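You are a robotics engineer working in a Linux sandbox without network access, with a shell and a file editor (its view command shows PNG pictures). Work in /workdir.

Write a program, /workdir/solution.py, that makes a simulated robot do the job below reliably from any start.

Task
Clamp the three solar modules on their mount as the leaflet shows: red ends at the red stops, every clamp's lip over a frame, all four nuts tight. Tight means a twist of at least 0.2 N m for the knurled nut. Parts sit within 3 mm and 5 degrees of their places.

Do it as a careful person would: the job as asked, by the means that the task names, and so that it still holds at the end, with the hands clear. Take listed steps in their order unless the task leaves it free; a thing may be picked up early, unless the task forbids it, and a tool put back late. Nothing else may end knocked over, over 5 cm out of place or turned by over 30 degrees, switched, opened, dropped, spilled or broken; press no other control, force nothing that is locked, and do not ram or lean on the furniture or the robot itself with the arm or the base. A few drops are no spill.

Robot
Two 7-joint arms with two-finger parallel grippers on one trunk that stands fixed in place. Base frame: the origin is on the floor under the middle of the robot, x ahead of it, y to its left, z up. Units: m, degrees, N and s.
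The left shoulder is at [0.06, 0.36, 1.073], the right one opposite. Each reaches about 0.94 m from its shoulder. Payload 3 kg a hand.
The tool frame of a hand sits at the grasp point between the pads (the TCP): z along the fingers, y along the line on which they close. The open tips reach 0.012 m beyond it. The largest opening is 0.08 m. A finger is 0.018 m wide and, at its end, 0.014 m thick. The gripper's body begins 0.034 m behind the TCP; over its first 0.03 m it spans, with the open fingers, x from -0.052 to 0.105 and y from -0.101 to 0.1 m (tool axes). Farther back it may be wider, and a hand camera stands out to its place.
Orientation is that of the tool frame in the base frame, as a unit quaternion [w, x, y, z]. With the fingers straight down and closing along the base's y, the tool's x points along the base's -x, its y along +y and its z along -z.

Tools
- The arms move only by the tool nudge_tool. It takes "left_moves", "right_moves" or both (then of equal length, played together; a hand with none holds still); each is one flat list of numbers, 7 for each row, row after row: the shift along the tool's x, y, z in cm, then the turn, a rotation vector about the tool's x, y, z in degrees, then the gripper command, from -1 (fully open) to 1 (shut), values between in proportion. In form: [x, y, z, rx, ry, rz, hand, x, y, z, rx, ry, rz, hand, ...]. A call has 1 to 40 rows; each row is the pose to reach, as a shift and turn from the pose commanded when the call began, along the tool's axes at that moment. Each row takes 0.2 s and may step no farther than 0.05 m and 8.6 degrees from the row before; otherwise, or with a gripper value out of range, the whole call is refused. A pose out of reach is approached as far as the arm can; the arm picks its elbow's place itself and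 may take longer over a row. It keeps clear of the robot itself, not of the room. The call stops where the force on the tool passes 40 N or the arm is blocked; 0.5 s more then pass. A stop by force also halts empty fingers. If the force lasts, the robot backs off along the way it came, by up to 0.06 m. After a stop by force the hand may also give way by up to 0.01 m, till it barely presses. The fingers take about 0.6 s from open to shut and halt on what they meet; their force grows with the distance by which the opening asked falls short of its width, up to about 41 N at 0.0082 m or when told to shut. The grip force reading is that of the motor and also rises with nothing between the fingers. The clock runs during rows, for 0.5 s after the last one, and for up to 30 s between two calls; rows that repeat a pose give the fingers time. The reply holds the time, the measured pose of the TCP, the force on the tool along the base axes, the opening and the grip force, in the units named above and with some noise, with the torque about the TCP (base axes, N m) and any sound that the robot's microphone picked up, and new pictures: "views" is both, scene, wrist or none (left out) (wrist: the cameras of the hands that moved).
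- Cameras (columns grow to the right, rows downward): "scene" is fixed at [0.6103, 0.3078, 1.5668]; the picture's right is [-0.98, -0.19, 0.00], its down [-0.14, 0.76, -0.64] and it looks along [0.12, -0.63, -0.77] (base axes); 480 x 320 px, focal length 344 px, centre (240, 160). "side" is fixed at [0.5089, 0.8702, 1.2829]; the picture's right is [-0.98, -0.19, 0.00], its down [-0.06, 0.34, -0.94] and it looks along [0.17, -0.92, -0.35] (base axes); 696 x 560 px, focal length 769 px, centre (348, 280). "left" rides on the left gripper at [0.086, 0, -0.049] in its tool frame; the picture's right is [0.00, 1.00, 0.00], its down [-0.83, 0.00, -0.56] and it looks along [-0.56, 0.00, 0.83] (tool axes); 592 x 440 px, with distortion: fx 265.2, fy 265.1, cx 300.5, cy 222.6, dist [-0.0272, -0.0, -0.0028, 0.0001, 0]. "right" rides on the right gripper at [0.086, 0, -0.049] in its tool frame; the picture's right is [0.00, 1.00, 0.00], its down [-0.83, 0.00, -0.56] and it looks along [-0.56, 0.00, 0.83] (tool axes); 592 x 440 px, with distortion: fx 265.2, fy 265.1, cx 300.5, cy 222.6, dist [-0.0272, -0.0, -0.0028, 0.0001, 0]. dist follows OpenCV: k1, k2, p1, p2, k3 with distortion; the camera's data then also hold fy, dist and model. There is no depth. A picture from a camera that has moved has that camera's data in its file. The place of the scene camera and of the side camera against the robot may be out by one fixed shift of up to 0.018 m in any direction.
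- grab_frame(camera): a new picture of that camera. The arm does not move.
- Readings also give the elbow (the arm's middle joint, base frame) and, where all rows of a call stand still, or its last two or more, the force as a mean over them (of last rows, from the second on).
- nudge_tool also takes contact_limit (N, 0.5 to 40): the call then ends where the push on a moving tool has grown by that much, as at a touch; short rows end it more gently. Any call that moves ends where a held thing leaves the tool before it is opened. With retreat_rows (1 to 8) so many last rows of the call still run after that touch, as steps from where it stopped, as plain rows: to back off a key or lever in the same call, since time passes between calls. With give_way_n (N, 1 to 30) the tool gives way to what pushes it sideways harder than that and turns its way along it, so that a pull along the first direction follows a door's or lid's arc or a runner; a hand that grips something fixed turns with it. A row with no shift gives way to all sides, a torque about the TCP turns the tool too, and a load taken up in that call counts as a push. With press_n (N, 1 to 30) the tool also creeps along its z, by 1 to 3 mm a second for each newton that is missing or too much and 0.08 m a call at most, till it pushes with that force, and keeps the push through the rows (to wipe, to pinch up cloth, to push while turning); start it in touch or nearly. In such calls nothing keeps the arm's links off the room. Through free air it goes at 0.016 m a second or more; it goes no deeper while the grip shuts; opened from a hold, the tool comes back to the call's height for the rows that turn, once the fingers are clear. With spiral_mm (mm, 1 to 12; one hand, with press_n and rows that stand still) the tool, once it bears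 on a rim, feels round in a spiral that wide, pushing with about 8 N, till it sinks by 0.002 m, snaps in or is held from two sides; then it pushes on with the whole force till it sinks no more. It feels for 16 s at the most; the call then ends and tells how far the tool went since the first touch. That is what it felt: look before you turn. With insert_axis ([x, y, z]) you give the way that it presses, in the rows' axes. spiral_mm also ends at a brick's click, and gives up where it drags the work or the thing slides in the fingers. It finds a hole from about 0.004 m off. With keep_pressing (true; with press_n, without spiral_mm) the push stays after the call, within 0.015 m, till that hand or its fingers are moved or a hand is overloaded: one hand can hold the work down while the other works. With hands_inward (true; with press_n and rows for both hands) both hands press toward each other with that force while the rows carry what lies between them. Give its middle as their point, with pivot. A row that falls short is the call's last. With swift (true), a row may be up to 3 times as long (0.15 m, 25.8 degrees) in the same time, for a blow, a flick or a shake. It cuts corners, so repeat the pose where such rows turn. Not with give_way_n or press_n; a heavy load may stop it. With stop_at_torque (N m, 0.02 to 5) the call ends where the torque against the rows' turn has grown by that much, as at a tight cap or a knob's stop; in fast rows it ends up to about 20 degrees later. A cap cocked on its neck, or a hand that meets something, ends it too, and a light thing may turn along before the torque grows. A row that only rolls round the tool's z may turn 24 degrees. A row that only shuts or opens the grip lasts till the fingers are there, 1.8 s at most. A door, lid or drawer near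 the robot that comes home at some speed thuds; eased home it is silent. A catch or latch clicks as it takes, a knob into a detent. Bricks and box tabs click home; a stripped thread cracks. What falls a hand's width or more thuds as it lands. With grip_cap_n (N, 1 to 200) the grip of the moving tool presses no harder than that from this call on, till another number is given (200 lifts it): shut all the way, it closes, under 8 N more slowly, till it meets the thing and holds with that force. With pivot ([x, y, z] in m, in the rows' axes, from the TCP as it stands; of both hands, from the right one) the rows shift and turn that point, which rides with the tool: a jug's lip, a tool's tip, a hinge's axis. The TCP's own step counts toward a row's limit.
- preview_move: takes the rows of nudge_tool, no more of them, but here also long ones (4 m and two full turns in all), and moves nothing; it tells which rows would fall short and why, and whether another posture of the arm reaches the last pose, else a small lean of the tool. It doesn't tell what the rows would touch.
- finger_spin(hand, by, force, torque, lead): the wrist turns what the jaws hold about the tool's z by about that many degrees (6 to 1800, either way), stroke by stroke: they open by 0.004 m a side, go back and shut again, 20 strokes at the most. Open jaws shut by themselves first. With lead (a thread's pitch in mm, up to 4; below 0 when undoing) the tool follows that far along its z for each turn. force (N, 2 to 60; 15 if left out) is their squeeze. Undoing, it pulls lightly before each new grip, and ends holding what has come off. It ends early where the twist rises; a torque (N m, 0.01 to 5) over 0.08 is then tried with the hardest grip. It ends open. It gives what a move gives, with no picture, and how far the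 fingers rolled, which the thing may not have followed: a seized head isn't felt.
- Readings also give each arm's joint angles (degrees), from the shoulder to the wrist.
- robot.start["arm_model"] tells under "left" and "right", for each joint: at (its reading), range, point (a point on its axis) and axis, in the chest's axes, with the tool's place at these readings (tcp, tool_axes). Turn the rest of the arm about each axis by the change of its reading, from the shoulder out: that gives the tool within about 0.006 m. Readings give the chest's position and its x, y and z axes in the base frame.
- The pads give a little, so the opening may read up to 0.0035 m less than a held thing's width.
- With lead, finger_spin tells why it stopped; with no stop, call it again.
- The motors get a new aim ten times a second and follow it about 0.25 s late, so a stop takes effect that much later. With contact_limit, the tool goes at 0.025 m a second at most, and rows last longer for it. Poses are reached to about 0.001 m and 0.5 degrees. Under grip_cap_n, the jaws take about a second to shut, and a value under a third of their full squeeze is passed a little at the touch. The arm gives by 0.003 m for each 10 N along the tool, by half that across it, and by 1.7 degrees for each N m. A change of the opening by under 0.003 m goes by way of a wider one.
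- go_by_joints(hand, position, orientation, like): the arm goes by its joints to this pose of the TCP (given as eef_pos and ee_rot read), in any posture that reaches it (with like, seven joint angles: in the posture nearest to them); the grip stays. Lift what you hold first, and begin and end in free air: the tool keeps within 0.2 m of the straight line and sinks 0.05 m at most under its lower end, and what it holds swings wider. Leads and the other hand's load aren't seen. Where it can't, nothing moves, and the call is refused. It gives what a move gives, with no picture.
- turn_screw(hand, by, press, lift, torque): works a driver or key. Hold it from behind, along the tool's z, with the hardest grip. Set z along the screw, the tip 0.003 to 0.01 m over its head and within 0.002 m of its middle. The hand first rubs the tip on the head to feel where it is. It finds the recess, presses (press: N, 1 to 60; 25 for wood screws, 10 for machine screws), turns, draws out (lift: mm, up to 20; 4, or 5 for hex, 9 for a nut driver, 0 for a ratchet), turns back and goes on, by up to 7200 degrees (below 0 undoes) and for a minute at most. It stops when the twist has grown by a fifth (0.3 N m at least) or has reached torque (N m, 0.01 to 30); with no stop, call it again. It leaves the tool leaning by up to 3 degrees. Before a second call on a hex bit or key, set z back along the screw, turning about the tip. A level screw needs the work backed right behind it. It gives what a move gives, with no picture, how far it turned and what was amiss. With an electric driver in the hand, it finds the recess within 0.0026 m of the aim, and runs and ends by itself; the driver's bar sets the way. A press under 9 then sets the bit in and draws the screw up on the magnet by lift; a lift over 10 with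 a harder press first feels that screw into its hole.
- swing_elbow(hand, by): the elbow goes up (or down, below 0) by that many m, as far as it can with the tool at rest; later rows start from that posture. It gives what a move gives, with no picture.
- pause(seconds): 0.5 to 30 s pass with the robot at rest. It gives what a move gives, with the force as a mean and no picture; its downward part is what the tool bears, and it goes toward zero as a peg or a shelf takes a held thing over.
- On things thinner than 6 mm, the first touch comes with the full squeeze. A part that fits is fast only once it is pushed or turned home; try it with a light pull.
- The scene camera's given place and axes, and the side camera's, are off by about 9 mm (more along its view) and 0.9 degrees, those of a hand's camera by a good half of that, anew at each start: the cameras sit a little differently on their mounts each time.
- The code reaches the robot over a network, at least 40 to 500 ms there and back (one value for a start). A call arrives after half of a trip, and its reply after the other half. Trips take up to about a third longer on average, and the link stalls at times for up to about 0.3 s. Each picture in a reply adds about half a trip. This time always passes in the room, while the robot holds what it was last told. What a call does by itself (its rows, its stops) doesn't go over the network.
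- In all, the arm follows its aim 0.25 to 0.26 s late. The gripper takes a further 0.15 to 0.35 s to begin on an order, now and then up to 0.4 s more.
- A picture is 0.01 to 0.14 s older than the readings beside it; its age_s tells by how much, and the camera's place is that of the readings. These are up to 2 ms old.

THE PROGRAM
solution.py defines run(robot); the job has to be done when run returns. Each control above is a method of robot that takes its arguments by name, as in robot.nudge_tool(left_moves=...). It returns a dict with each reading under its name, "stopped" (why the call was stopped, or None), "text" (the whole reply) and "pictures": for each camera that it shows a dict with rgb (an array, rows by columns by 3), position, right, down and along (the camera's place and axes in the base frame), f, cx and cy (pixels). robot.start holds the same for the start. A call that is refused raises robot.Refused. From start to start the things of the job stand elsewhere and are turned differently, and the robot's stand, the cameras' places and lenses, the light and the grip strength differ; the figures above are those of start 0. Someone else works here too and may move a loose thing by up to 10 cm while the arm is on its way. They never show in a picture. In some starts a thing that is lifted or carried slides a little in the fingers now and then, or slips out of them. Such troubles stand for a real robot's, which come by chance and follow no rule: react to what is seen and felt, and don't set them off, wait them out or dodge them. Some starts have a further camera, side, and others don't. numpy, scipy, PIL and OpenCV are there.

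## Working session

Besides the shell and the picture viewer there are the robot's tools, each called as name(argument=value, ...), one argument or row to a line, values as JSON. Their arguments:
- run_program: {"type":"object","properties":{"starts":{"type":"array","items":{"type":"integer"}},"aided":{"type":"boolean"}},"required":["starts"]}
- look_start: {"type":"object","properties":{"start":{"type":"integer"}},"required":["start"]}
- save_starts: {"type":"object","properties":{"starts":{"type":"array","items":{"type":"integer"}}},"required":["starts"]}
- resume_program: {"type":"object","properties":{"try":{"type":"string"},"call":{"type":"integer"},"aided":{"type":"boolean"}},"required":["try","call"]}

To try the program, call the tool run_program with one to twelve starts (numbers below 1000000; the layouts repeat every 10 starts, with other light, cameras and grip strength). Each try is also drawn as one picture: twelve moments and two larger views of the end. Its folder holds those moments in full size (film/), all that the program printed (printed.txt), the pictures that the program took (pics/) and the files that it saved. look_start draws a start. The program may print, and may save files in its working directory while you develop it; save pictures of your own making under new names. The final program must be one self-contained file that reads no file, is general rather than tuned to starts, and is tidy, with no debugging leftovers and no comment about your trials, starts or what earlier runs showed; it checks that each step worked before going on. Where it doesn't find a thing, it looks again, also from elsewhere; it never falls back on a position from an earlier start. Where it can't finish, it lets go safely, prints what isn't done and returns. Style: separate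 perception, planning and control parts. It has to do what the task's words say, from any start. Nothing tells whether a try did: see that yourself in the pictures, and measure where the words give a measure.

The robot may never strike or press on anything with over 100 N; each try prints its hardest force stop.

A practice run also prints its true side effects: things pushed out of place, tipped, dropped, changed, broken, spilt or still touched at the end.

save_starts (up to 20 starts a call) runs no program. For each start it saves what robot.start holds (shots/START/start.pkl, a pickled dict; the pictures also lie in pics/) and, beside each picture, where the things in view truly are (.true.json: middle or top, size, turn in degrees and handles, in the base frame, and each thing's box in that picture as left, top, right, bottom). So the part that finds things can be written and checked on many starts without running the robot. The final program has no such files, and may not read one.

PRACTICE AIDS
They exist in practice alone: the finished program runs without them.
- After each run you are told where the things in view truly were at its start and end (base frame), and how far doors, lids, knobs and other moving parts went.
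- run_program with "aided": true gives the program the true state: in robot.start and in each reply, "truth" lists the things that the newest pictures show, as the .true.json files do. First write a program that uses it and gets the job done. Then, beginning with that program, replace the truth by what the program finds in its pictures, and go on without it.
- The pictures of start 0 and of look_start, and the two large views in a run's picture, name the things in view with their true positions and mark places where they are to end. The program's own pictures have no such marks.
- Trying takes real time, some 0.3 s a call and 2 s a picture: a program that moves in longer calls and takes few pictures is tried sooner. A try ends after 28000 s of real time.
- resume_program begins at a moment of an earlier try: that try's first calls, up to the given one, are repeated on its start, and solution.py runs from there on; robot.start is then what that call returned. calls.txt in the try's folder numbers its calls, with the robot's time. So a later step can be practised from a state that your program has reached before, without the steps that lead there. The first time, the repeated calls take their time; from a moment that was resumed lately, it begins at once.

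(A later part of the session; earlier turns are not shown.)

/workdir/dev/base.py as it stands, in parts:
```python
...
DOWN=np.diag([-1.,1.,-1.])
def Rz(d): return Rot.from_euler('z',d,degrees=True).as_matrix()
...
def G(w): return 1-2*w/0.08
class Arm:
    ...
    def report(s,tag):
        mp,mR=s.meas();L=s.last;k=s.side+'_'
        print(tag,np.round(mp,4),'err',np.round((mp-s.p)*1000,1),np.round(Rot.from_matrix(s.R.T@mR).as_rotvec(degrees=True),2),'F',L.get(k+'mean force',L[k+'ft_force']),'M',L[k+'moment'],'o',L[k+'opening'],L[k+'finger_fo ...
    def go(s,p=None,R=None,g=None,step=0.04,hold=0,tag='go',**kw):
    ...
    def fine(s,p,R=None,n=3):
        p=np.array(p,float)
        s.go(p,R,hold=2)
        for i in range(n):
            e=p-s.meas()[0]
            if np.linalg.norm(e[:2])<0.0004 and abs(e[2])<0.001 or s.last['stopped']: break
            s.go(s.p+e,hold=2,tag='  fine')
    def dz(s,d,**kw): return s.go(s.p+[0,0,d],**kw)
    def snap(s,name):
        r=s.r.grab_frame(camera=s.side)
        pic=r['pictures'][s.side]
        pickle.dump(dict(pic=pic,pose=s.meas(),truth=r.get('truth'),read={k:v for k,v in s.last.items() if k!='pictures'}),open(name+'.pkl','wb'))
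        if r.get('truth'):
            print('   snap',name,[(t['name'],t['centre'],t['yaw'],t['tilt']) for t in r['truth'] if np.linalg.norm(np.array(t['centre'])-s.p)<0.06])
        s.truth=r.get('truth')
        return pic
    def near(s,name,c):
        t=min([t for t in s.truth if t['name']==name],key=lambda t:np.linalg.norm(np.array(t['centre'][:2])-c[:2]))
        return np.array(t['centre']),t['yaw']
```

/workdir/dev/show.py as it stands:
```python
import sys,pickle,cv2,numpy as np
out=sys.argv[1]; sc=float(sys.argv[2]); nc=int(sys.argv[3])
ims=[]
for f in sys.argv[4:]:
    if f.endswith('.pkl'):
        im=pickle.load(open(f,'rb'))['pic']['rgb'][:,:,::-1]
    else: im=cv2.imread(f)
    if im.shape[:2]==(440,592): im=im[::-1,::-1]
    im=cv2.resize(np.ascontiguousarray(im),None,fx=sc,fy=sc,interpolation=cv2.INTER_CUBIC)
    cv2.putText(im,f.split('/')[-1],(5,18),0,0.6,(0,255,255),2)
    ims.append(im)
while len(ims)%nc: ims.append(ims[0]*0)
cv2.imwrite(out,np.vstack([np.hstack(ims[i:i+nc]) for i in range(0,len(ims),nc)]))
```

```bash
cd /workdir; R=runs/007_start0; grep -v "  fine" $R/printed.txt | cut -c1-230 | sed -n 10,85p; python3 dev/show.py view/a.png 1.08 3 $R/m1e.pkl $R/m2a.pkl $R/m2e.pkl $R/c0a.pkl $R/c0b.pkl $R/c0d.pkl $R/c0e.pkl $R/c0f.pkl $R/c0g.pkl $R/c1d.pkl $R/c1e.pkl $R/c1g.pkl; tail -5 $R/calls.txt
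```

```text
go [ 0.58   -0.3801  0.7568] err [-0.1 -0.1  0. ] [0. 0. 0.] F [0.08, 0.1, -0.02] M [-0.02, 0.01, 0.03] o 0.0398 0.1 t 23.8 
go [ 0.5797 -0.3808  0.8571] err [-0.4 -0.8  0.3] [0. 0. 0.] F [0.6, 0.3, -0.1] M [0.05, 0.03, 0.01] o 0.0398 0.0 t 25.2 
go [0.6864 0.0125 0.8711] err [ 0.4 -0.5  1.1] [0. 0. 0.] F [-0.2, -0.6, 0.4] M [-0.01, 0.0, -0.01] o 0.0798 0.1 t 28.3 
   snap m00 []
go [0.6978 0.0074 0.7899] err [-0.5 -1.2 -0.1] [ 0.02 -0.23  0.05] F [-0.02, -0.06, -0.62] M [-0.01, 0.04, -0.02] o 0.0798 0.1 t 30.6 
   snap m0a [('solar module', [0.726, 0.013, 0.747], 99.0, 0)]
go [0.6977 0.0088 0.7549] err [-1.2 -0.3 -1.2] [ 0.13 -0.22  0.05] F [-0.3, -0.4, -0.7] M [0.03, 0.02, -0.02] o 0.0798 0.1 t 37.2 
go [0.6978 0.0088 0.755 ] err [-1.1 -0.3 -1.1] [ 0.14 -0.33  0.05] F [-0.06, -0.02, 0.11] M [-0.05, 0.1, 0.04] o 0.0544 41.2 t 39.3 
go [0.6991 0.0096 0.8309] err [ 0.2  0.5 -0.2] [ 0.12 -0.11  0.05] F [-0.4, 0.3, -1.7] M [0.03, 0.01, 0.03] o 0.0544 40.5 t 40.9 
go [ 0.7618 -0.2293  0.8319] err [0.3 0.9 1.9] [-0.34 -0.23 -0.23] F [0.1, -0.2, -1.1] M [-0.01, 0.01, 0.03] o 0.0544 41.3 t 43.4 
go [ 0.762  -0.2298  0.7991] err [0.5 0.4 2.1] [ 0.   -0.23 -0.11] F [0.3, 0.07, -1.48] M [0.01, 0.04, 0.01] o 0.0544 41.1 t 44.8 
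   snap m0d [('solar module', [0.791, -0.231, 0.789], 90.0, 0)]
go [ 0.7619 -0.2304  0.7848] err [ 0.2 -0.1  2.3] [ 0.11 -0.23 -0.11] F [-0.1, 0.4, 0.6] M [-0.01, 0.02, 0.01] o 0.0544 40.7 t 52.1 stopped in row 8 (right hand): the force on the tool changed by as much as was asked; the commande
go [ 0.7618 -0.2304  0.7849] err [-0.1  0.   0.1] [0. 0. 0.] F [0.0, 0.15, -0.14] M [-0.01, -0.03, 0.01] o 0.0612 0.0 t 53.6 
   snap m0e [('solar module', [0.79, -0.23, 0.777], 90.0, 0)]
go [ 0.7612 -0.2299  0.8339] err [-0.7  0.5 -0.9] [0. 0. 0.] F [-0.2, -0.5, -1.1] M [0.0, 0.04, -0.02] o 0.0612 0.0 t 55.4 
go [ 0.7601 -0.4676  0.8696] err [ 0.1  0.4 -0.4] [-0.11  0.34  0.23] F [0.4, 0.4, 0.5] M [-0.04, -0.01, 0.02] o 0.08 0.0 t 57.6 
   snap m10 []
go [ 0.8037 -0.4675  0.7904] err [-1.3 -0.2  0.4] [-0.11  0.    0.15] F [0.57, 0.32, -0.27] M [0.01, 0.0, 0.03] o 0.08 0.0 t 59.8 
   snap m1a [('solar module', [0.845, -0.468, 0.747], -91.0, 0)]
go [ 0.8049 -0.4671  0.7548] err [-2.2  0.3 -0.5] [-0.11  0.    0.15] F [-0.5, 0.8, -1.1] M [0.01, -0.04, 0.02] o 0.08 0.0 t 65.2 
go [ 0.8049 -0.4671  0.7548] err [-2.2  0.3 -0.5] [-0.11  0.    0.15] F [-0.3, -0.27, 0.22] M [0.01, -0.04, 0.0] o 0.0542 41.4 t 67.3 
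go [ 0.8064 -0.4665  0.8285] err [-0.7  0.9 -1.8] [-0.11  0.12  0.15] F [0.2, 0.4, -2.1] M [0.02, 0.05, 0.0] o 0.0542 41.2 t 68.8 
go [ 0.7477 -0.1572  0.8305] err [-1.8 -1.5  0.5] [0.11 0.11 0.34] F [-0.5, 0.1, -0.8] M [0.01, 0.04, -0.01] o 0.0542 41.3 t 71.8 
go [ 0.747  -0.1543  0.7982] err [-2.5  1.4  1.2] [0.   0.11 0.34] F [0.21, -0.23, -1.55] M [0.02, 0.04, 0.01] o 0.0542 40.7 t 73.2 
   snap m1d [('solar module', [0.79, -0.157, 0.789], -90.0, 0)]
go [ 0.7506 -0.1563  0.7884] err [-0.4  0.5  6.4] [-0.11 -0.23  0.  ] F [-0.3, 0.2, -0.7] M [0.01, 0.01, 0.06] o 0.0542 41.0 t 79.9 stopped in row 7 (right hand): the force on the tool changed by as much as was asked; the commande
go [ 0.7507 -0.1566  0.7883] err [ 0.1 -0.3 -0.1] [0.11 0.57 0.  ] F [-0.02, 0.32, -0.18] M [-0.01, 0.02, 0.02] o 0.0615 0.1 t 81.5 
   snap m1e [('solar module', [0.79, -0.154, 0.777], -90.0, 0)]
go [ 0.7506 -0.1574  0.838 ] err [ 0.  -1.1 -0.4] [0.11 0.57 0.  ] F [-0.4, 0.0, -0.8] M [-0.01, 0.03, 0.01] o 0.0615 0.2 t 83.3 
go [ 0.6849 -0.5805  0.871 ] err [ 0.9 -0.5  1. ] [-0.11  0.34 -0.11] F [0.3, 0.8, 0.2] M [-0.06, 0.04, -0.01] o 0.0799 0.0 t 86.3 
   snap m20 []
go [ 0.6817 -0.5953  0.7923] err [ 0.5 -0.2  2.3] [ 0.3   0.42 -0.05] F [0.21, -0.23, -0.1] M [0.0, 0.02, 0.03] o 0.0799 0.0 t 88.6 
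   snap m2a []
go [ 0.6802 -0.5935  0.7559] err [-1.   1.2  0.3] [ 0.3   0.42 -0.05] F [1.0, -0.1, 0.6] M [-0.01, -0.02, 0.02] o 0.0799 0.1 t 95.5 
go [ 0.6803 -0.5941  0.7559] err [-0.9  0.6  0.3] [ 0.41  0.4  -0.05] F [0.08, 0.06, 0.16] M [-0.03, -0.06, 0.02] o 0.0543 40.7 t 97.9 
go [ 0.6797 -0.5951  0.8302] err [-1.5 -0.4 -0.4] [ 0.45  0.63 -0.05] F [-0.1, 0.2, -0.6] M [0.01, 0.04, 0.0] o 0.0543 41.4 t 99.5 
go [ 0.7441 -0.3051  0.83  ] err [-0.4 -0.4  0. ] [0.23 0.46 0.34] F [0.5, -0.3, -0.9] M [0.03, 0.06, -0.03] o 0.0543 41.0 t 102.3 
go [ 0.7442 -0.3039  0.7969] err [-0.3  0.8 -0.1] [0.11 0.46 0.34] F [0.52, -0.13, -1.61] M [0.0, 0.05, -0.02] o 0.0543 40.8 t 103.7 
   snap m2d [('solar module', [0.79, -0.305, 0.786], -90.0, 3)]
go [ 0.7448 -0.3051  0.7901] err [0.  0.4 7. ] [ 0.23 -0.23  0.23] F [-1.4, -0.5, 1.0] M [-0.07, -0.05, 0.04] o 0.0544 40.6 t 107.5 stopped in row 6 (right hand): the force on the tool changed by as much as was asked; the commande
go [ 0.7453 -0.3061  0.79  ] err [ 0.5 -1.  -0.1] [-0.46  0.69 -0.  ] F [-0.66, -0.14, 0.26] M [-0.01, 0.01, -0.02] o 0.0614 0.1 t 109.1 
   snap m2e [('solar module', [0.791, -0.306, 0.777], -90.0, 0)]
go [ 0.7441 -0.3067  0.8406] err [-0.7 -1.6  0.5] [-0.46  0.69 -0.  ] F [-0.5, 0.6, -0.9] M [0.0, -0.01, -0.01] o 0.0614 0.0 t 110.9 
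go [ 0.5742 -0.2195  0.844 ] err [-2.8 -2.5  4. ] [-0.11  0.34 -0.11] F [0.2, 0.0, -0.3] M [0.0, 0.02, 0.02] o 0.0505 0.1 t 112.7 
   snap c00 []
mid clamp -155.0
go [ 0.5751 -0.2184  0.788 ] err [-1.9 -1.4  3. ] [-0.43  0.37 -0.07] F [0.09, -0.01, -0.03] M [0.01, 0.0, 0.03] o 0.0505 0.0 t 115.0 
   snap c0a [('mid clamp', [0.577, -0.217, 0.747], -155.0, 0)]
go [ 0.5758 -0.2192  0.7623] err [-1.2 -2.2  2.3] [-0.43  0.37  0.04] F [0.32, 0.34, -0.44] M [0.0, 0.04, -0.04] o 0.0505 0.0 t 121.0 
go [ 0.5765 -0.217   0.7603] err [-0.4 -1.8  3. ] [-0.43  0.37  0.04] F [0.18, 0.06, -0.07] M [0.01, 0.0, -0.04] o 0.0274 40.9 t 125.3 
   snap c0b [('mid clamp', [0.577, -0.217, 0.748], -155.0, 0)]
go [ 0.5767 -0.2175  0.8348] err [-0.2 -2.3  2.5] [-0.55  0.35  0.04] F [-0.4, -0.8, 0.4] M [0.0, 0.04, 0.01] o 0.0276 40.6 t 127.3 
go [ 0.7892 -0.1935  0.8351] err [-0.3 -0.6  0.1] [-0.65 -0.32 -0.  ] F [-0.1, 0.3, 0.2] M [-0.05, 0.0, 0.04] o 0.0276 40.7 t 129.9 
go [ 0.7892 -0.1936  0.8287] err [-0.3 -0.7  0.7] [-0.73 -0.41 -0.  ] F [-0.01, -0.08, -0.39] M [-0.02, 0.0, 0.0] o 0.0276 41.1 t 131.3 
   snap c0d [('mid clamp', [0.789, -0.192, 0.815], -90.0, 1)]
go [ 0.7891 -0.1924  0.803 ] err [-0.2 -0.7  3.3] [-0.73 -0.41 -0.  ] F [0.4, -0.6, -0.6] M [-0.01, -0.03, -0.01] o 0.0276 41.2 t 138.3 stopped in row 15 (right hand): the force on the tool changed by as much as was asked; the com
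   snap c0e [('solar module', [0.79, -0.23, 0.777], 90.0, 0), ('solar module', [0.79, -0.154, 0.777], -90.0, 0), ('mid clamp', [0.789, -0.192, 0.79], -90.0, 1)]
go [ 0.7883 -0.1926  0.8034] err [-0.8 -0.2  0.4] [0. 0. 0.] F [0.77, 0.1, -0.37] M [-0.02, 0.0, -0.02] o 0.0397 0.0 t 140.3 
   snap c0f [('solar module', [0.79, -0.23, 0.777], 90.0, 0), ('solar module', [0.79, -0.154, 0.777], -90.0, 0), ('mid clamp', [0.79, -0.192, 0.78], -90.0, 0)]
go [ 0.7891 -0.192   0.8417] err [ 0.   0.4 -1.3] [0. 0. 0.] F [0.5, -0.7, -0.3] M [0.04, 0.01, 0.02] o 0.0397 0.0 t 142.1 
   snap c0g []
go [ 0.6661 -0.1565  0.84  ] err [-0.9 -0.5  0. ] [-0.11  0.    0.  ] F [-0.3, 0.6, 0.3] M [0.01, -0.01, -0.01] o 0.0492 0.0 t 145.7 
   snap c10 []
mid clamp -158.0
go [ 0.6661 -0.157   0.7857] err [-0.9 -1.   0.7] [ 0.11  0.02 -0.15] F [0.07, 0.09, 0.02] M [-0.02, 0.0, -0.03] o 0.0492 0.1 t 147.8 
   snap c1a [('mid clamp', [0.667, -0.156, 0.747], -158.0, 0)]
go [ 0.6675 -0.1566  0.7606] err [ 0.5 -0.6  0.6] [ 0.11  0.02 -0.01] F [-0.12, -0.28, -0.39] M [-0.02, 0.02, -0.02] o 0.0492 0.0 t 153.8 
go [ 0.6673 -0.1557  0.7597] err [ 0.2  0.1 -0.2] [ 0.11  0.02 -0.01] F [0.2, 0.08, -0.06] M [0.0, -0.02, -0.04] o 0.0275 40.5 t 159.6 
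   snap c1b [('mid clamp', [0.667, -0.156, 0.748], -158.0, 0)]
go [ 0.6671 -0.1573  0.8357] err [-0.  -1.5  0.8] [ 0.11  0.02 -0.01] F [0.1, -0.8, -0.2] M [-0.01, -0.01, 0.02] o 0.0275 40.9 t 161.5 
go [ 0.7912 -0.2665  0.836 ] err [1.7 0.9 1. ] [-0.16 -0.32 -0.4 ] F [0.2, -0.1, -0.6] M [0.01, 0.01, 0.02] o 0.0275 41.4 t 165.1 
go [ 0.7909 -0.2663  0.8277] err [ 1.4  1.1 -0.3] [-0.16 -0.16  0.  ] F [0.4, 0.08, -0.53] M [-0.01, 0.0, 0.0] o 0.0275 40.9 t 166.5 
   snap c1d [('mid clamp', [0.79, -0.268, 0.816], 90.0, 0)]
go [ 0.789  -0.2679  0.8105] err [ 0.3 -0.2 10. ] [-0.16 -0.16  0.  ] F [1.4, 0.0, -0.7] M [0.03, 0.02, 0.01] o 0.0275 40.9 t 174.2 stopped in row 12 (right hand): the force on the tool changed by as much as was asked; the command
   snap c1e [('solar module', [0.79, -0.23, 0.777], 90.0, 0), ('solar module', [0.791, -0.306, 0.777], -90.0, 0), ('mid clamp', [0.789, -0.268, 0.798], 90.0, 0)]
117 174.5 s grab_frame
118 176.2 s nudge_tool
119 176.5 s grab_frame
120 178.0 s nudge_tool
121 178.3 s grab_frame
```

View /workdir/view/a.png

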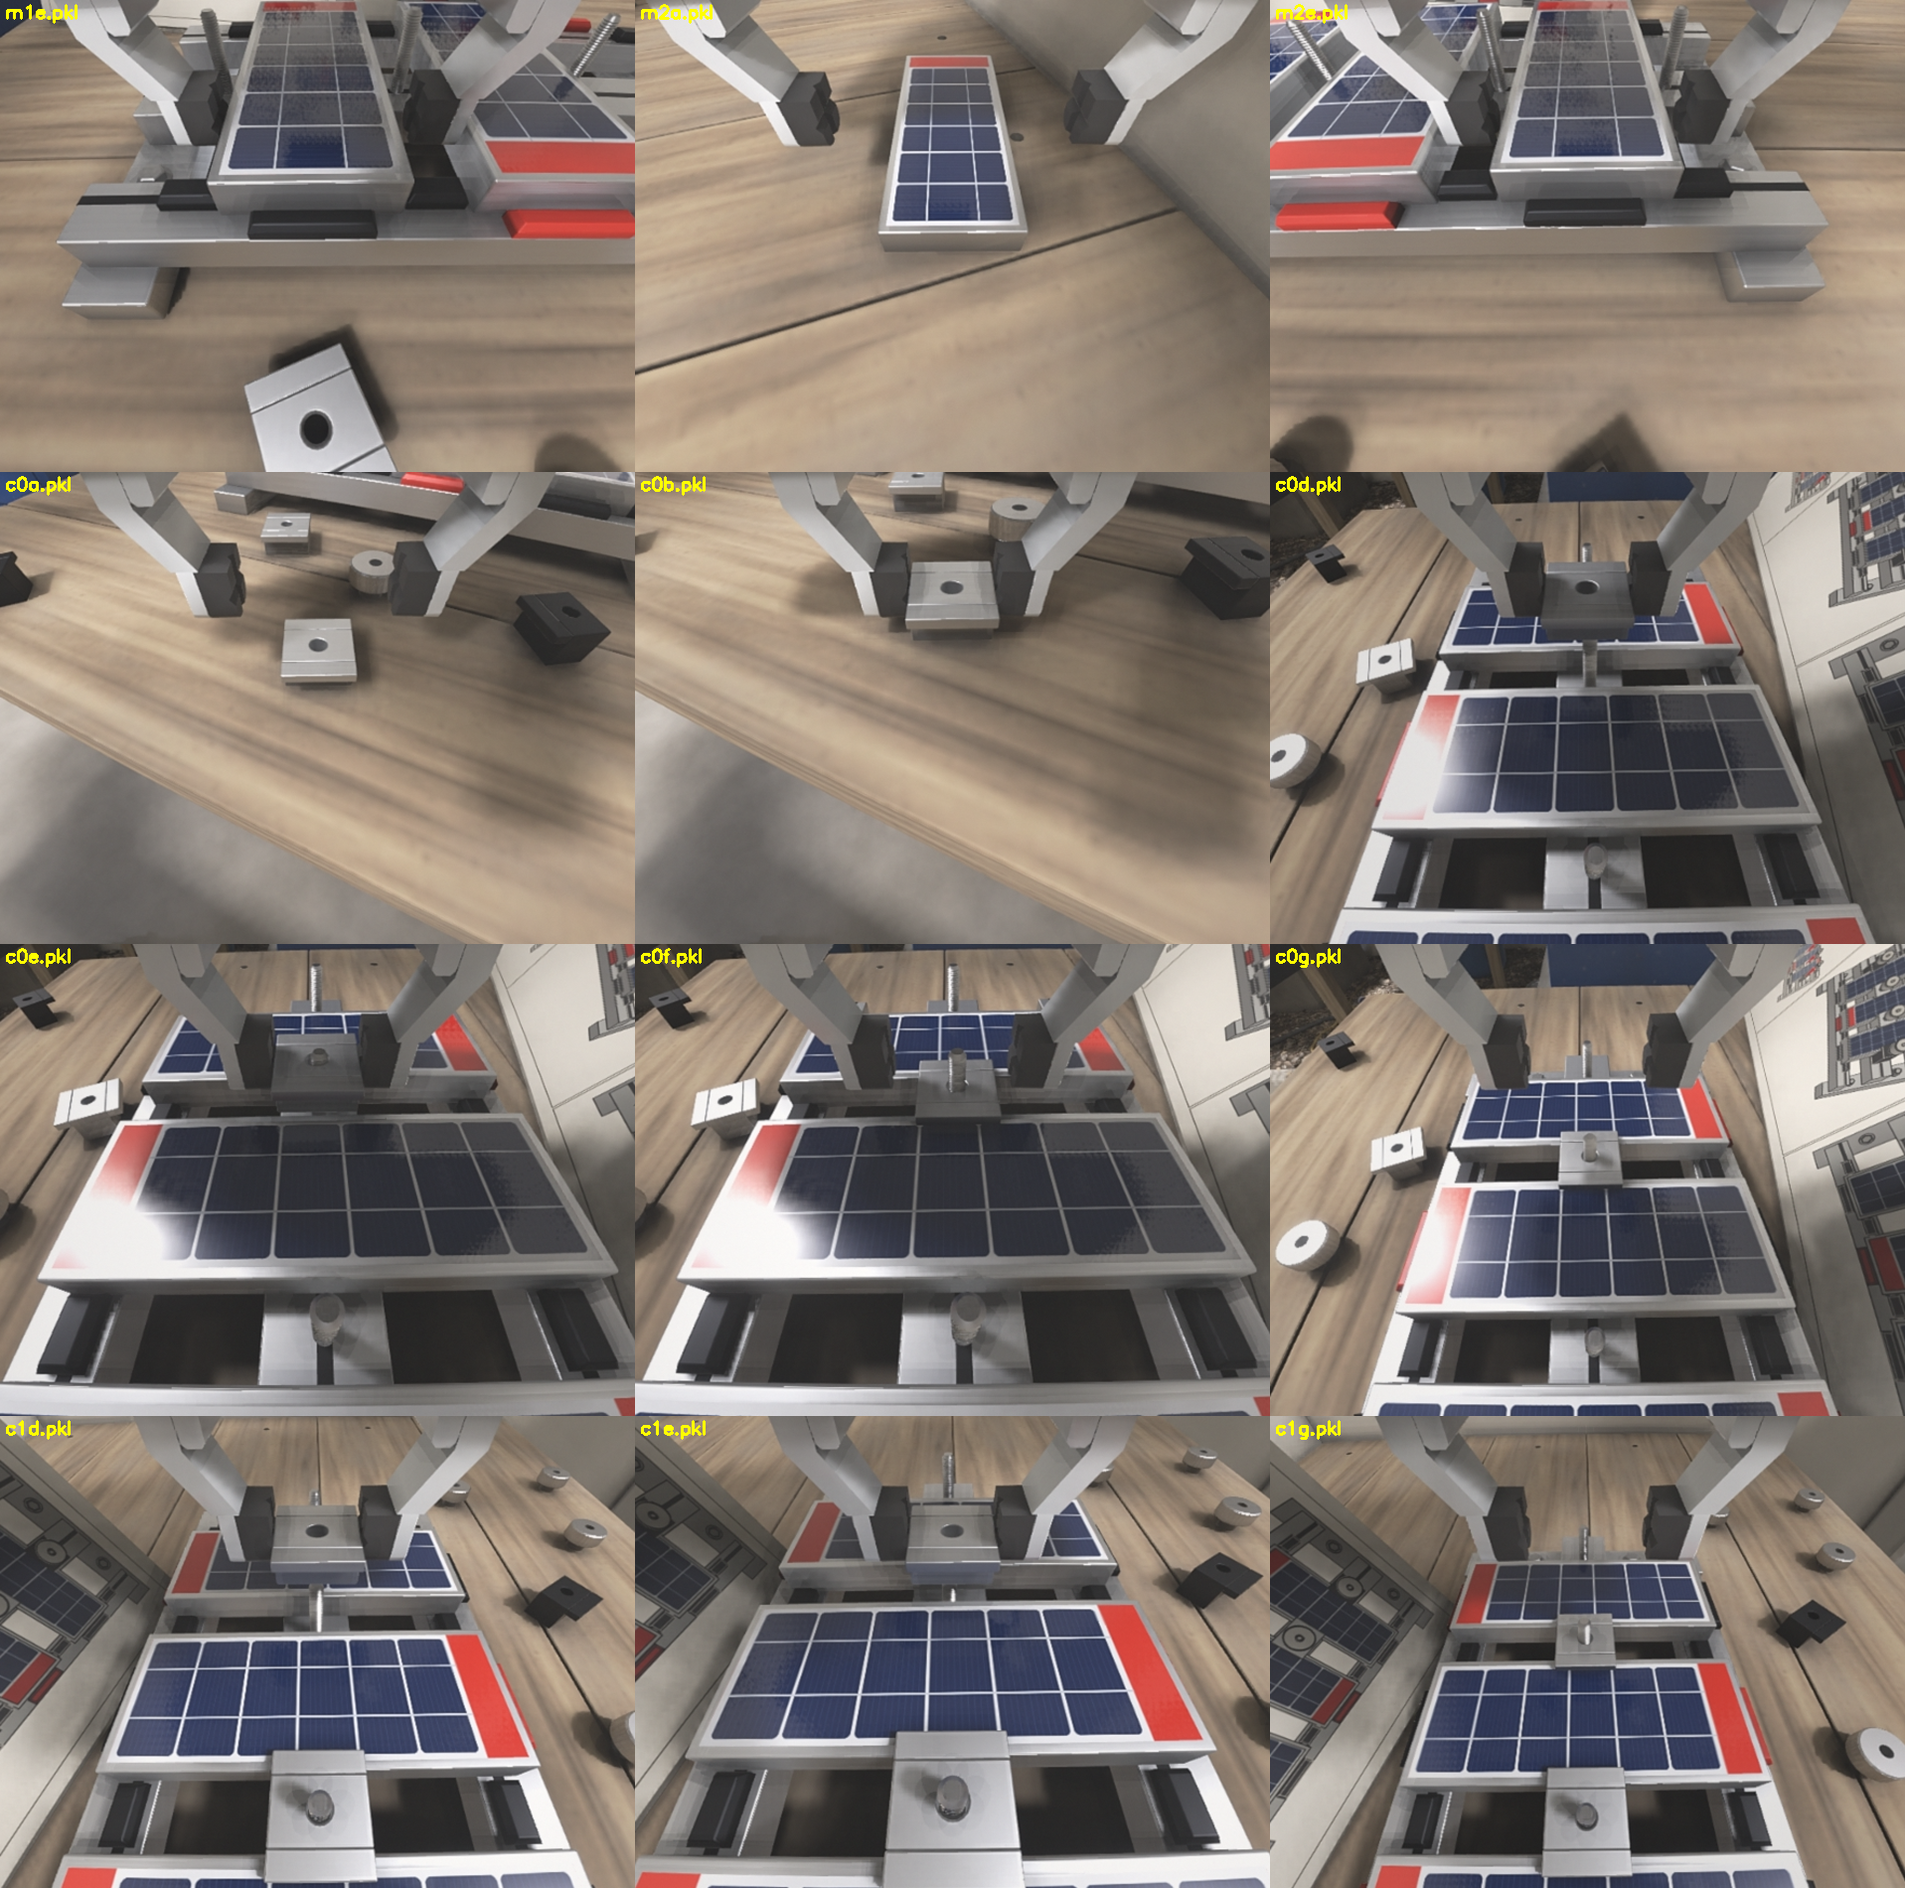

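```bash
cd /workdir; cat dev/base.py > solution.py; cat >> solution.py <<'EOF'
MX,MY,PITCH=0.7897,-0.2302,0.075
def wrap(a,p): return (a+p/2)%p-p/2
def clamp(a,kind,c,k,name):
    a.go([c[0],c[1],0.84],DOWN,g=G(0.05)); a.snap(name+'0')
    c,lip=a.near(kind,np.array(c)); print(kind,lip)
    c=c-0.0035*Rz(lip)[:,0]
    yaw=wrap(lip,180)
    pyaw=wrap(-90*np.sign(k)+yaw-lip,360)
    a.fine([c[0],c[1],0.785],Rz(yaw)@DOWN); a.snap(name+'a')
    a.fine([c[0],c[1],0.761])
    a.go(g=1,hold=1); a.snap(name+'b')
    a.dz(0.075,step=0.02)
    q=np.array([MX,MY+k*PITCH,0])
    a.go(q+[0,0,0.835],Rz(pyaw)@DOWN,step=0.03)
    a.fine(q+[0,0,0.828]); a.snap(name+'d')
    a.dz(-0.04,contact_limit=5,step=0.002); a.snap(name+'e')
    a.go(g=G(0.04),hold=1); a.snap(name+'f')
    a.dz(0.05,step=0.02); a.snap(name+'g')
def nut(a,c,k,name):
    a.go([c[0],c[1],0.84],DOWN,g=G(0.05)); a.snap(name+'0')
    c,_=a.near('knurled nut',np.array(c))
    a.fine([c[0],c[1],0.785]); a.snap(name+'a')
    a.fine([c[0],c[1],0.758])
    a.go(g=1,hold=1); a.snap(name+'b')
    a.dz(0.075,step=0.02)
    q=np.array([MX,MY+k*PITCH,0])
    a.go(q+[0,0,0.835],step=0.03)
    a.fine(q+[0,0,0.826]); a.snap(name+'d')
    a.dz(-0.025,contact_limit=3,step=0.001); a.snap(name+'e')
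def run(robot):
    a=Arm(robot,'right',G(0.04))
    clamp(a,'end clamp',[0.557,-0.025],1.5,'e0')
    clamp(a,'end clamp',[0.636,-0.306],-1.5,'e1')
    nut(a,[0.641,-0.22],0.5,'n0')
    for i in range(3):
        a.last=robot.finger_spin(hand='right',by=720,force=15,torque=0.25,lead=1.0)
        print(a.last['text'][-700:]); a.report('spin'); a.snap(f's{i}')
EOF
```

```text
(no output)
```

resume_program(
  try="007_start0",
  call=120,
  aided=true,
)

```text
start 0: the program ran to its end; ended at 434 s after 72 calls; force stops 0; side effects: none; picture: runs/008_start0/film.png
truly, at the start (base frame, m): solar module middle [0.726, 0.013, 0.747], turned 99.0 degrees; solar module middle [0.845, -0.468, 0.747], turned -91.0 degrees; solar module middle [0.724, -0.609, 0.747], turned -108.0 degrees; end clamp middle [0.557, -0.025, 0.749], turned 45.0 degrees; mid clamp middle [0.577, -0.217, 0.747], turned -155.0 degrees; mid clamp middle [0.667, -0.156, 0.747], turned -158.0 degrees; end clamp middle [0.636, -0.306, 0.749], turned 123.0 degrees; knurled nut middle [0.641, -0.22, 0.748], turned 105.0 degrees; knurled nut middle [0.664, -0.444, 0.748], turned 22.0 degrees; knurled nut middle [0.754, -0.301, 0.748], turned 36.0 degrees; knurled nut middle [0.556, -0.475, 0.748], turned -130.0 degrees
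truly, at the end (base frame, m): solar module middle [0.79, -0.231, 0.777], turned 90.0 degrees; solar module middle [0.79, -0.155, 0.777], turned -90.0 degrees; solar module middle [0.79, -0.306, 0.777], turned -90.0 degrees; end clamp middle [0.79, -0.122, 0.779], turned -90.0 degrees; mid clamp middle [0.789, -0.192, 0.78], turned -90.0 degrees; mid clamp middle [0.79, -0.268, 0.78], turned 87.0 degrees; end clamp middle [0.79, -0.339, 0.792], turned 89.0 degrees; knurled nut middle [0.79, -0.192, 0.797], turned 103.0 degrees; knurled nut middle [0.664, -0.444, 0.748], turned 22.0 degrees; knurled nut middle [0.579, -0.38, 0.748], turned 36.0 degrees; knurled nut middle [0.556, -0.475, 0.748], turned -130.0 degrees; leaflet middle [1.015, -0.137, 0.873], turned -104.0 degrees
0, 0.0], [0.0, 0.0, 1.0]]
fingers rolled: 720.0
strokes: 6
spin [ 0.7898 -0.1925  0.8163] err [-0.8  0.8 -1.5] [0.23 1.03 1.14] F [0.1, -0.14, -0.13] M [0.04, 0.04, 0.05] o 0.0374 0.0 t 323.7 
   snap s0 [('solar module', [0.79, -0.231, 0.777], 90.0, 0), ('solar module', [0.79, -0.155, 0.777], -90.0, 0), ('mid clamp', [0.789, -0.192, 0.78], -90.0, 0), ('knurled nut', [0.79, -0.192, 0.801], 104.0, 0)]
.9, -0.2]
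left_mean force: [-0.06, -0.01, 0.2]
left_moment: [0.01, -0.04, -0.02]
left_opening: 0.08
left_finger_force: 0.1
left_joint angles: [35.6, -33.3, -8.9, 142.9, -5.2, 70.1, 29.9]
left_elbow: [-0.0173, 0.4342, 1.3812]
right_eef_pos: [0.7901, -0.1921, 0.8145]
right_ee_rot: [-0.003, 0.018, 1.0, -0.006]
right_ft_force: [-0.3, -0.3, -0.1]
right_mean force: [-0.2, 0.13, -0.16]
right_moment: [0.01, -0.01, 0.0]
right_opening: 0.0374
right_finger_force: 0.1
right_joint angles: [12.7, 55.0, 0.5, 71.8, -1.3, 53.7, 15.8]
right_elbow: [0.3593, -0.2941, 1.1866]
chest position: [0.0001, -0.0002, 1.0729]
chest axes: [[1.0, 0.0, 0.0], [0.0, 1.0, 0.0], [0.0, 0.0, 1.0]]
fingers rolled: 720.0
strokes: 6
spin [ 0.7901 -0.1921  0.8145] err [-0.5  1.2 -3.3] [0.46 0.58 1.95] F [-0.2, 0.13, -0.16] M [0.01, -0.01, 0.0] o 0.0374 0.1 t 378.6 
   snap s1 [('solar module', [0.79, -0.231, 0.777], 90.0, 0), ('solar module', [0.79, -0.155, 0.777], -90.0, 0), ('mid clamp', [0.789, -0.192, 0.78], -90.0, 0), ('knurled nut', [0.79, -0.193, 0.799], 104.0, 0)]
5, 0.8]
left_mean force: [0.11, 0.25, 0.15]
left_moment: [-0.02, -0.01, 0.02]
left_opening: 0.08
left_finger_force: 0.0
left_joint angles: [35.5, -33.2, -8.8, 142.9, -5.1, 70.1, 29.8]
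left_elbow: [-0.0175, 0.4313, 1.3835]
right_eef_pos: [0.7903, -0.1924, 0.8118]
right_ee_rot: [-0.004, 0.024, 1.0, -0.009]
right_ft_force: [-0.2, -0.2, 0.6]
right_mean force: [-0.01, -0.16, -0.17]
right_moment: [0.02, -0.02, -0.02]
right_opening: 0.0374
right_finger_force: 0.0
right_joint angles: [13.0, 55.4, 0.1, 71.5, -1.1, 53.8, 16.6]
right_elbow: [0.3586, -0.2933, 1.1832]
chest position: [0.0001, -0.0002, 1.0729]
chest axes: [[1.0, 0.0, 0.0], [0.0, 1.0, 0.0], [0.0, 0.0, 1.0]]
fingers rolled: 720.0
strokes: 6
spin [ 0.7903 -0.1924  0.8118] err [-0.3  0.9 -6. ] [0.81 0.69 2.63] F [-0.01, -0.16, -0.17] M [0.02, -0.02, -0.02] o 0.0374 0.0 t 433.1 
   snap s2 [('solar module', [0.79, -0.231, 0.777], 90.0, 0), ('solar module', [0.79, -0.155, 0.777], -90.0, 0), ('mid clamp', [0.789, -0.192, 0.78], -90.0, 0), ('knurled nut', [0.79, -0.192, 0.797], 103.0, 0)]
```

```bash
cd /workdir; R=runs/008_start0; grep -E "^go|snap|clamp" $R/printed.txt | cut -c1-260 | head -56; python3 dev/show.py view/a.png 1.08 3 $R/e0a.pkl $R/e0d.pkl $R/e0g.pkl $R/e1d.pkl $R/e1e.pkl $R/e1g.pkl $R/n0d.pkl $R/n0e.pkl $R/s2.pkl; tail -9 $R/calls.txt
```

```text
go [ 0.554  -0.0254  0.8401] err [-3.  -0.4  0.1] [ 0.34 -0.46 -0.34] F [0.5, -0.3, -0.5] M [-0.03, 0.0, -0.02] o 0.0502 0.0 t 178.6 
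   snap e00 []
end clamp 45.0
go [ 0.5524 -0.027   0.7848] err [-2.1  0.5 -0.2] [ 0.11  0.04 -0.18] F [0.01, 0.32, 0.02] M [-0.02, -0.02, -0.02] o 0.0502 0.0 t 181.5 
   snap e0a [('end clamp', [0.557, -0.025, 0.749], 45.0, 0)]
go [ 0.5534 -0.0279  0.7608] err [-1.1 -0.4 -0.2] [ 0.11  0.04 -0.18] F [0.04, 0.37, -0.43] M [0.0, 0.01, 0.0] o 0.0502 0.1 t 187.5 
go [ 0.5547 -0.0275  0.761 ] err [-1.  -0.5 -0.2] [ 0.11  0.04 -0.18] F [-0.02, -0.01, 0.13] M [-0.03, -0.02, 0.01] o 0.0274 40.6 t 190.6 
   snap e0b [('end clamp', [0.558, -0.025, 0.749], 45.0, 0)]
go [ 0.5547 -0.0286  0.8367] err [-1.  -1.6  0.5] [ 0.11  0.04 -0.18] F [1.7, 0.3, -0.5] M [0.02, 0.04, -0.01] o 0.0274 41.1 t 192.6 
go [ 0.7874 -0.1171  0.8355] err [-2.3  0.6  0.5] [-0.32 -0.   -0.49] F [0.0, -0.7, 0.9] M [-0.01, 0.03, -0.01] o 0.0274 40.8 t 196.8 
go [ 0.7874 -0.1182  0.8286] err [-2.3 -0.5  0.6] [-0.32 -0.   -0.16] F [0.2, 0.25, -0.09] M [0.01, 0.0, 0.0] o 0.0274 41.1 t 198.1 
   snap e0d [('end clamp', [0.79, -0.122, 0.817], -90.0, 0)]
go [ 0.7897 -0.1179  0.791 ] err [-1.6  0.2  3.2] [-0.32 -0.   -0.16] F [-0.7, 0.2, 0.5] M [-0.01, 0.01, 0.01] o 0.0274 41.0 t 206.6 stopped in row 21 (right hand): the force on the tool changed by as much as was asked; the commanded pose now lies on the row's
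   snap e0e [('solar module', [0.79, -0.155, 0.777], -90.0, 0), ('end clamp', [0.79, -0.122, 0.779], -90.0, 0)]
go [ 0.7897 -0.1179  0.791 ] err [0. 0. 0.] [0. 0. 0.] F [0.03, -0.02, 0.04] M [0.03, -0.04, -0.01] o 0.0395 0.1 t 208.6 
   snap e0f [('solar module', [0.79, -0.155, 0.777], -90.0, 0), ('end clamp', [0.79, -0.122, 0.779], -90.0, 0)]
go [ 0.7896 -0.1169  0.8409] err [-0.1  1.  -0.1] [0. 0. 0.] F [-0.7, 0.1, -0.6] M [0.01, 0.05, 0.0] o 0.0395 0.0 t 210.4 
   snap e0g []
go [ 0.6368 -0.305   0.8399] err [ 0.8  1.  -0.1] [-0.11 -0.11 -0.23] F [-0.8, 0.7, 0.4] M [-0.02, 0.0, -0.01] o 0.0496 0.1 t 214.2 
   snap e10 []
end clamp 123.0
go [ 0.6387 -0.309   0.7849] err [ 0.8 -0.1 -0.1] [ 0.16  0.05 -0.03] F [0.36, -0.06, 0.0] M [0.0, -0.01, 0.0] o 0.0496 0.0 t 217.4 
   snap e1a [('end clamp', [0.636, -0.306, 0.749], 123.0, 0)]
go [ 0.6392 -0.3089  0.7614] err [1.3 0.  0.4] [ 0.16  0.05 -0.13] F [0.23, -0.06, -0.51] M [0.0, 0.0, -0.02] o 0.0496 0.0 t 223.3 
go [ 0.6379 -0.3093  0.7608] err [ 1.8 -0.6  0.3] [ 0.16  0.05 -0.13] F [-0.16, 0.01, -0.03] M [0.0, 0.02, -0.02] o 0.0274 40.5 t 227.6 
   snap e1b [('end clamp', [0.635, -0.306, 0.749], 123.0, 0)]
go [ 0.6374 -0.3087  0.8359] err [1.3 0.  0.4] [ 0.26 -0.01 -0.03] F [-0.1, -0.4, -1.2] M [-0.01, 0.05, -0.02] o 0.0274 41.0 t 229.7 
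go [ 0.792  -0.3418  0.8355] err [2.3 0.9 0.5] [0.24 0.08 0.32] F [0.3, 0.4, 0.4] M [-0.04, -0.03, 0.02] o 0.0274 41.0 t 231.7 
go [ 0.7913 -0.342   0.8294] err [1.6 0.7 1.4] [0.16 0.16 0.08] F [-0.18, -0.12, -0.15] M [-0.01, 0.04, -0.01] o 0.0274 40.8 t 233.0 
   snap e1d [('end clamp', [0.789, -0.338, 0.816], 89.0, 0)]
go [ 0.7898 -0.3427  0.8047] err [ 1.4 -0.3 17.9] [0.16 0.16 0.08] F [-0.2, 0.1, 0.8] M [-0.02, 0.0, -0.02] o 0.0274 41.1 t 239.6 stopped in row 13 (right hand): the force on the tool changed by as much as was asked; the commanded pose now lies on the row's li
   snap e1e [('solar module', [0.79, -0.306, 0.777], -90.0, 0), ('end clamp', [0.79, -0.338, 0.793], 89.0, 0)]
go [ 0.7898 -0.3427  0.8047] err [0. 0. 0.] [0. 0. 0.] F [0.02, -0.17, 0.15] M [0.02, -0.04, -0.04] o 0.0396 0.0 t 241.6 
   snap e1f [('solar module', [0.79, -0.306, 0.777], -90.0, 0), ('end clamp', [0.79, -0.339, 0.792], 89.0, 5)]
go [ 0.7887 -0.3423  0.8544] err [-1.1  0.4 -0.3] [0. 0. 0.] F [0.2, -0.8, 0.4] M [0.02, 0.01, 0.02] o 0.0396 0.1 t 243.4 
   snap e1g []
go [ 0.6408 -0.2191  0.8392] err [-0.2  0.9 -0.8] [ 0.23 -0.34  0.  ] F [0.5, -0.4, -0.2] M [-0.02, 0.05, -0.04] o 0.0496 0.1 t 247.2 
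   snap n00 []
go [ 0.64   -0.2203  0.784 ] err [-1.  -0.3 -1. ] [ 0.23 -0.23  0.11] F [0.21, 0.37, -0.2] M [-0.02, 0.0, -0.01] o 0.0496 0.0 t 249.2 
   snap n0a [('knurled nut', [0.641, -0.22, 0.748], 105.0, 0)]
go [ 0.6389 -0.2208  0.7573] err [-2.1 -0.8 -0.7] [ 0.23 -0.23  0.11] F [0.21, 0.02, -0.41] M [-0.02, 0.03, 0.0] o 0.0496 0.0 t 252.4 
go [ 0.6414 -0.2204  0.7584] err [-0.7 -0.2 -0.6] [ 0.23 -0.23  0.11] F [-0.1, -0.08, 0.13] M [0.01, -0.04, 0.0] o 0.0236 41.5 t 258.5 
   snap n0b [('knurled nut', [0.641, -0.22, 0.749], 105.0, 0)]
go [ 0.6398 -0.2196  0.8326] err [-2.3  0.6 -1.4] [ 0.23 -0.23  0.11] F [-0.4, -0.4, 0.4] M [0.01, -0.03, -0.02] o 0.0236 40.9 t 260.5 
go [ 0.7878 -0.1918  0.8336] err [-1.9  0.9 -1.4] [ 0.23 -0.23  0.11] F [0.4, 0.3, 0.3] M [0.02, 0.01, 0.03] o 0.0236 41.3 t 262.5 
go [ 0.7876 -0.1919  0.8254] err [-2.1  0.8 -0.6] [ 0.23 -0.23  0.11] F [-0.08, 0.12, -0.47] M [0.01, -0.01, 0.0] o 0.0236 41.3 t 263.9 
   snap n0d [('mid clamp', [0.789, -0.192, 0.78], -90.0, 0), ('knurled nut', [0.79, -0.193, 0.816], 105.0, 0)]
go [ 0.7906 -0.1933  0.8178] err [-0.5  0.2 15.1] [ 0.23 -0.23  0.11] F [-0.3, 1.4, -0.2] M [0.04, 0.01, -0.01] o 0.0236 41.2 t 270.3 stopped in row 12 (right hand): the force on the tool changed by as much as was asked; the commanded pose now lies on the row'
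   snap n0e [('solar module', [0.79, -0.231, 0.777], 90.0, 0), ('solar module', [0.79, -0.155, 0.777], -90.0, 0), ('mid clamp', [0.789, -0.192, 0.78], -90.0, 0), ('knurled nut', [0.79, -0.193, 0.808], 105.0, 0)]
   snap s0 [('solar module', [0.79, -0.231, 0.777], 90.0, 0), ('solar module', [0.79, -0.155, 0.777], -90.0, 0), ('mid clamp', [0.789, -0.192, 0.78], -90.0, 0), ('knurled nut', [0.79, -0.192, 0.801], 104.0, 0)]
   snap s1 [('solar module', [0.79, -0.231, 0.777], 90.0, 0), ('solar module', [0.79, -0.155, 0.777], -90.0, 0), ('mid clamp', [0.789, -0.192, 0.78], -90.0, 0), ('knurled nut', [0.79, -0.193, 0.799], 104.0, 0)]
   snap s2 [('solar module', [0.79, -0.231, 0.777], 90.0, 0), ('solar module', [0.79, -0.155, 0.777], -90.0, 0), ('mid clamp', [0.789, -0.192, 0.78], -90.0, 0), ('knurled nut', [0.79, -0.192, 0.797], 103.0, 0)]
184 267.0 s grab_frame
185 270.3 s nudge_tool
186 270.6 s grab_frame
187 323.7 s finger_spin
188 324.1 s grab_frame
189 378.6 s finger_spin
190 378.8 s grab_frame
191 433.1 s finger_spin
192 433.4 s grab_frame
```

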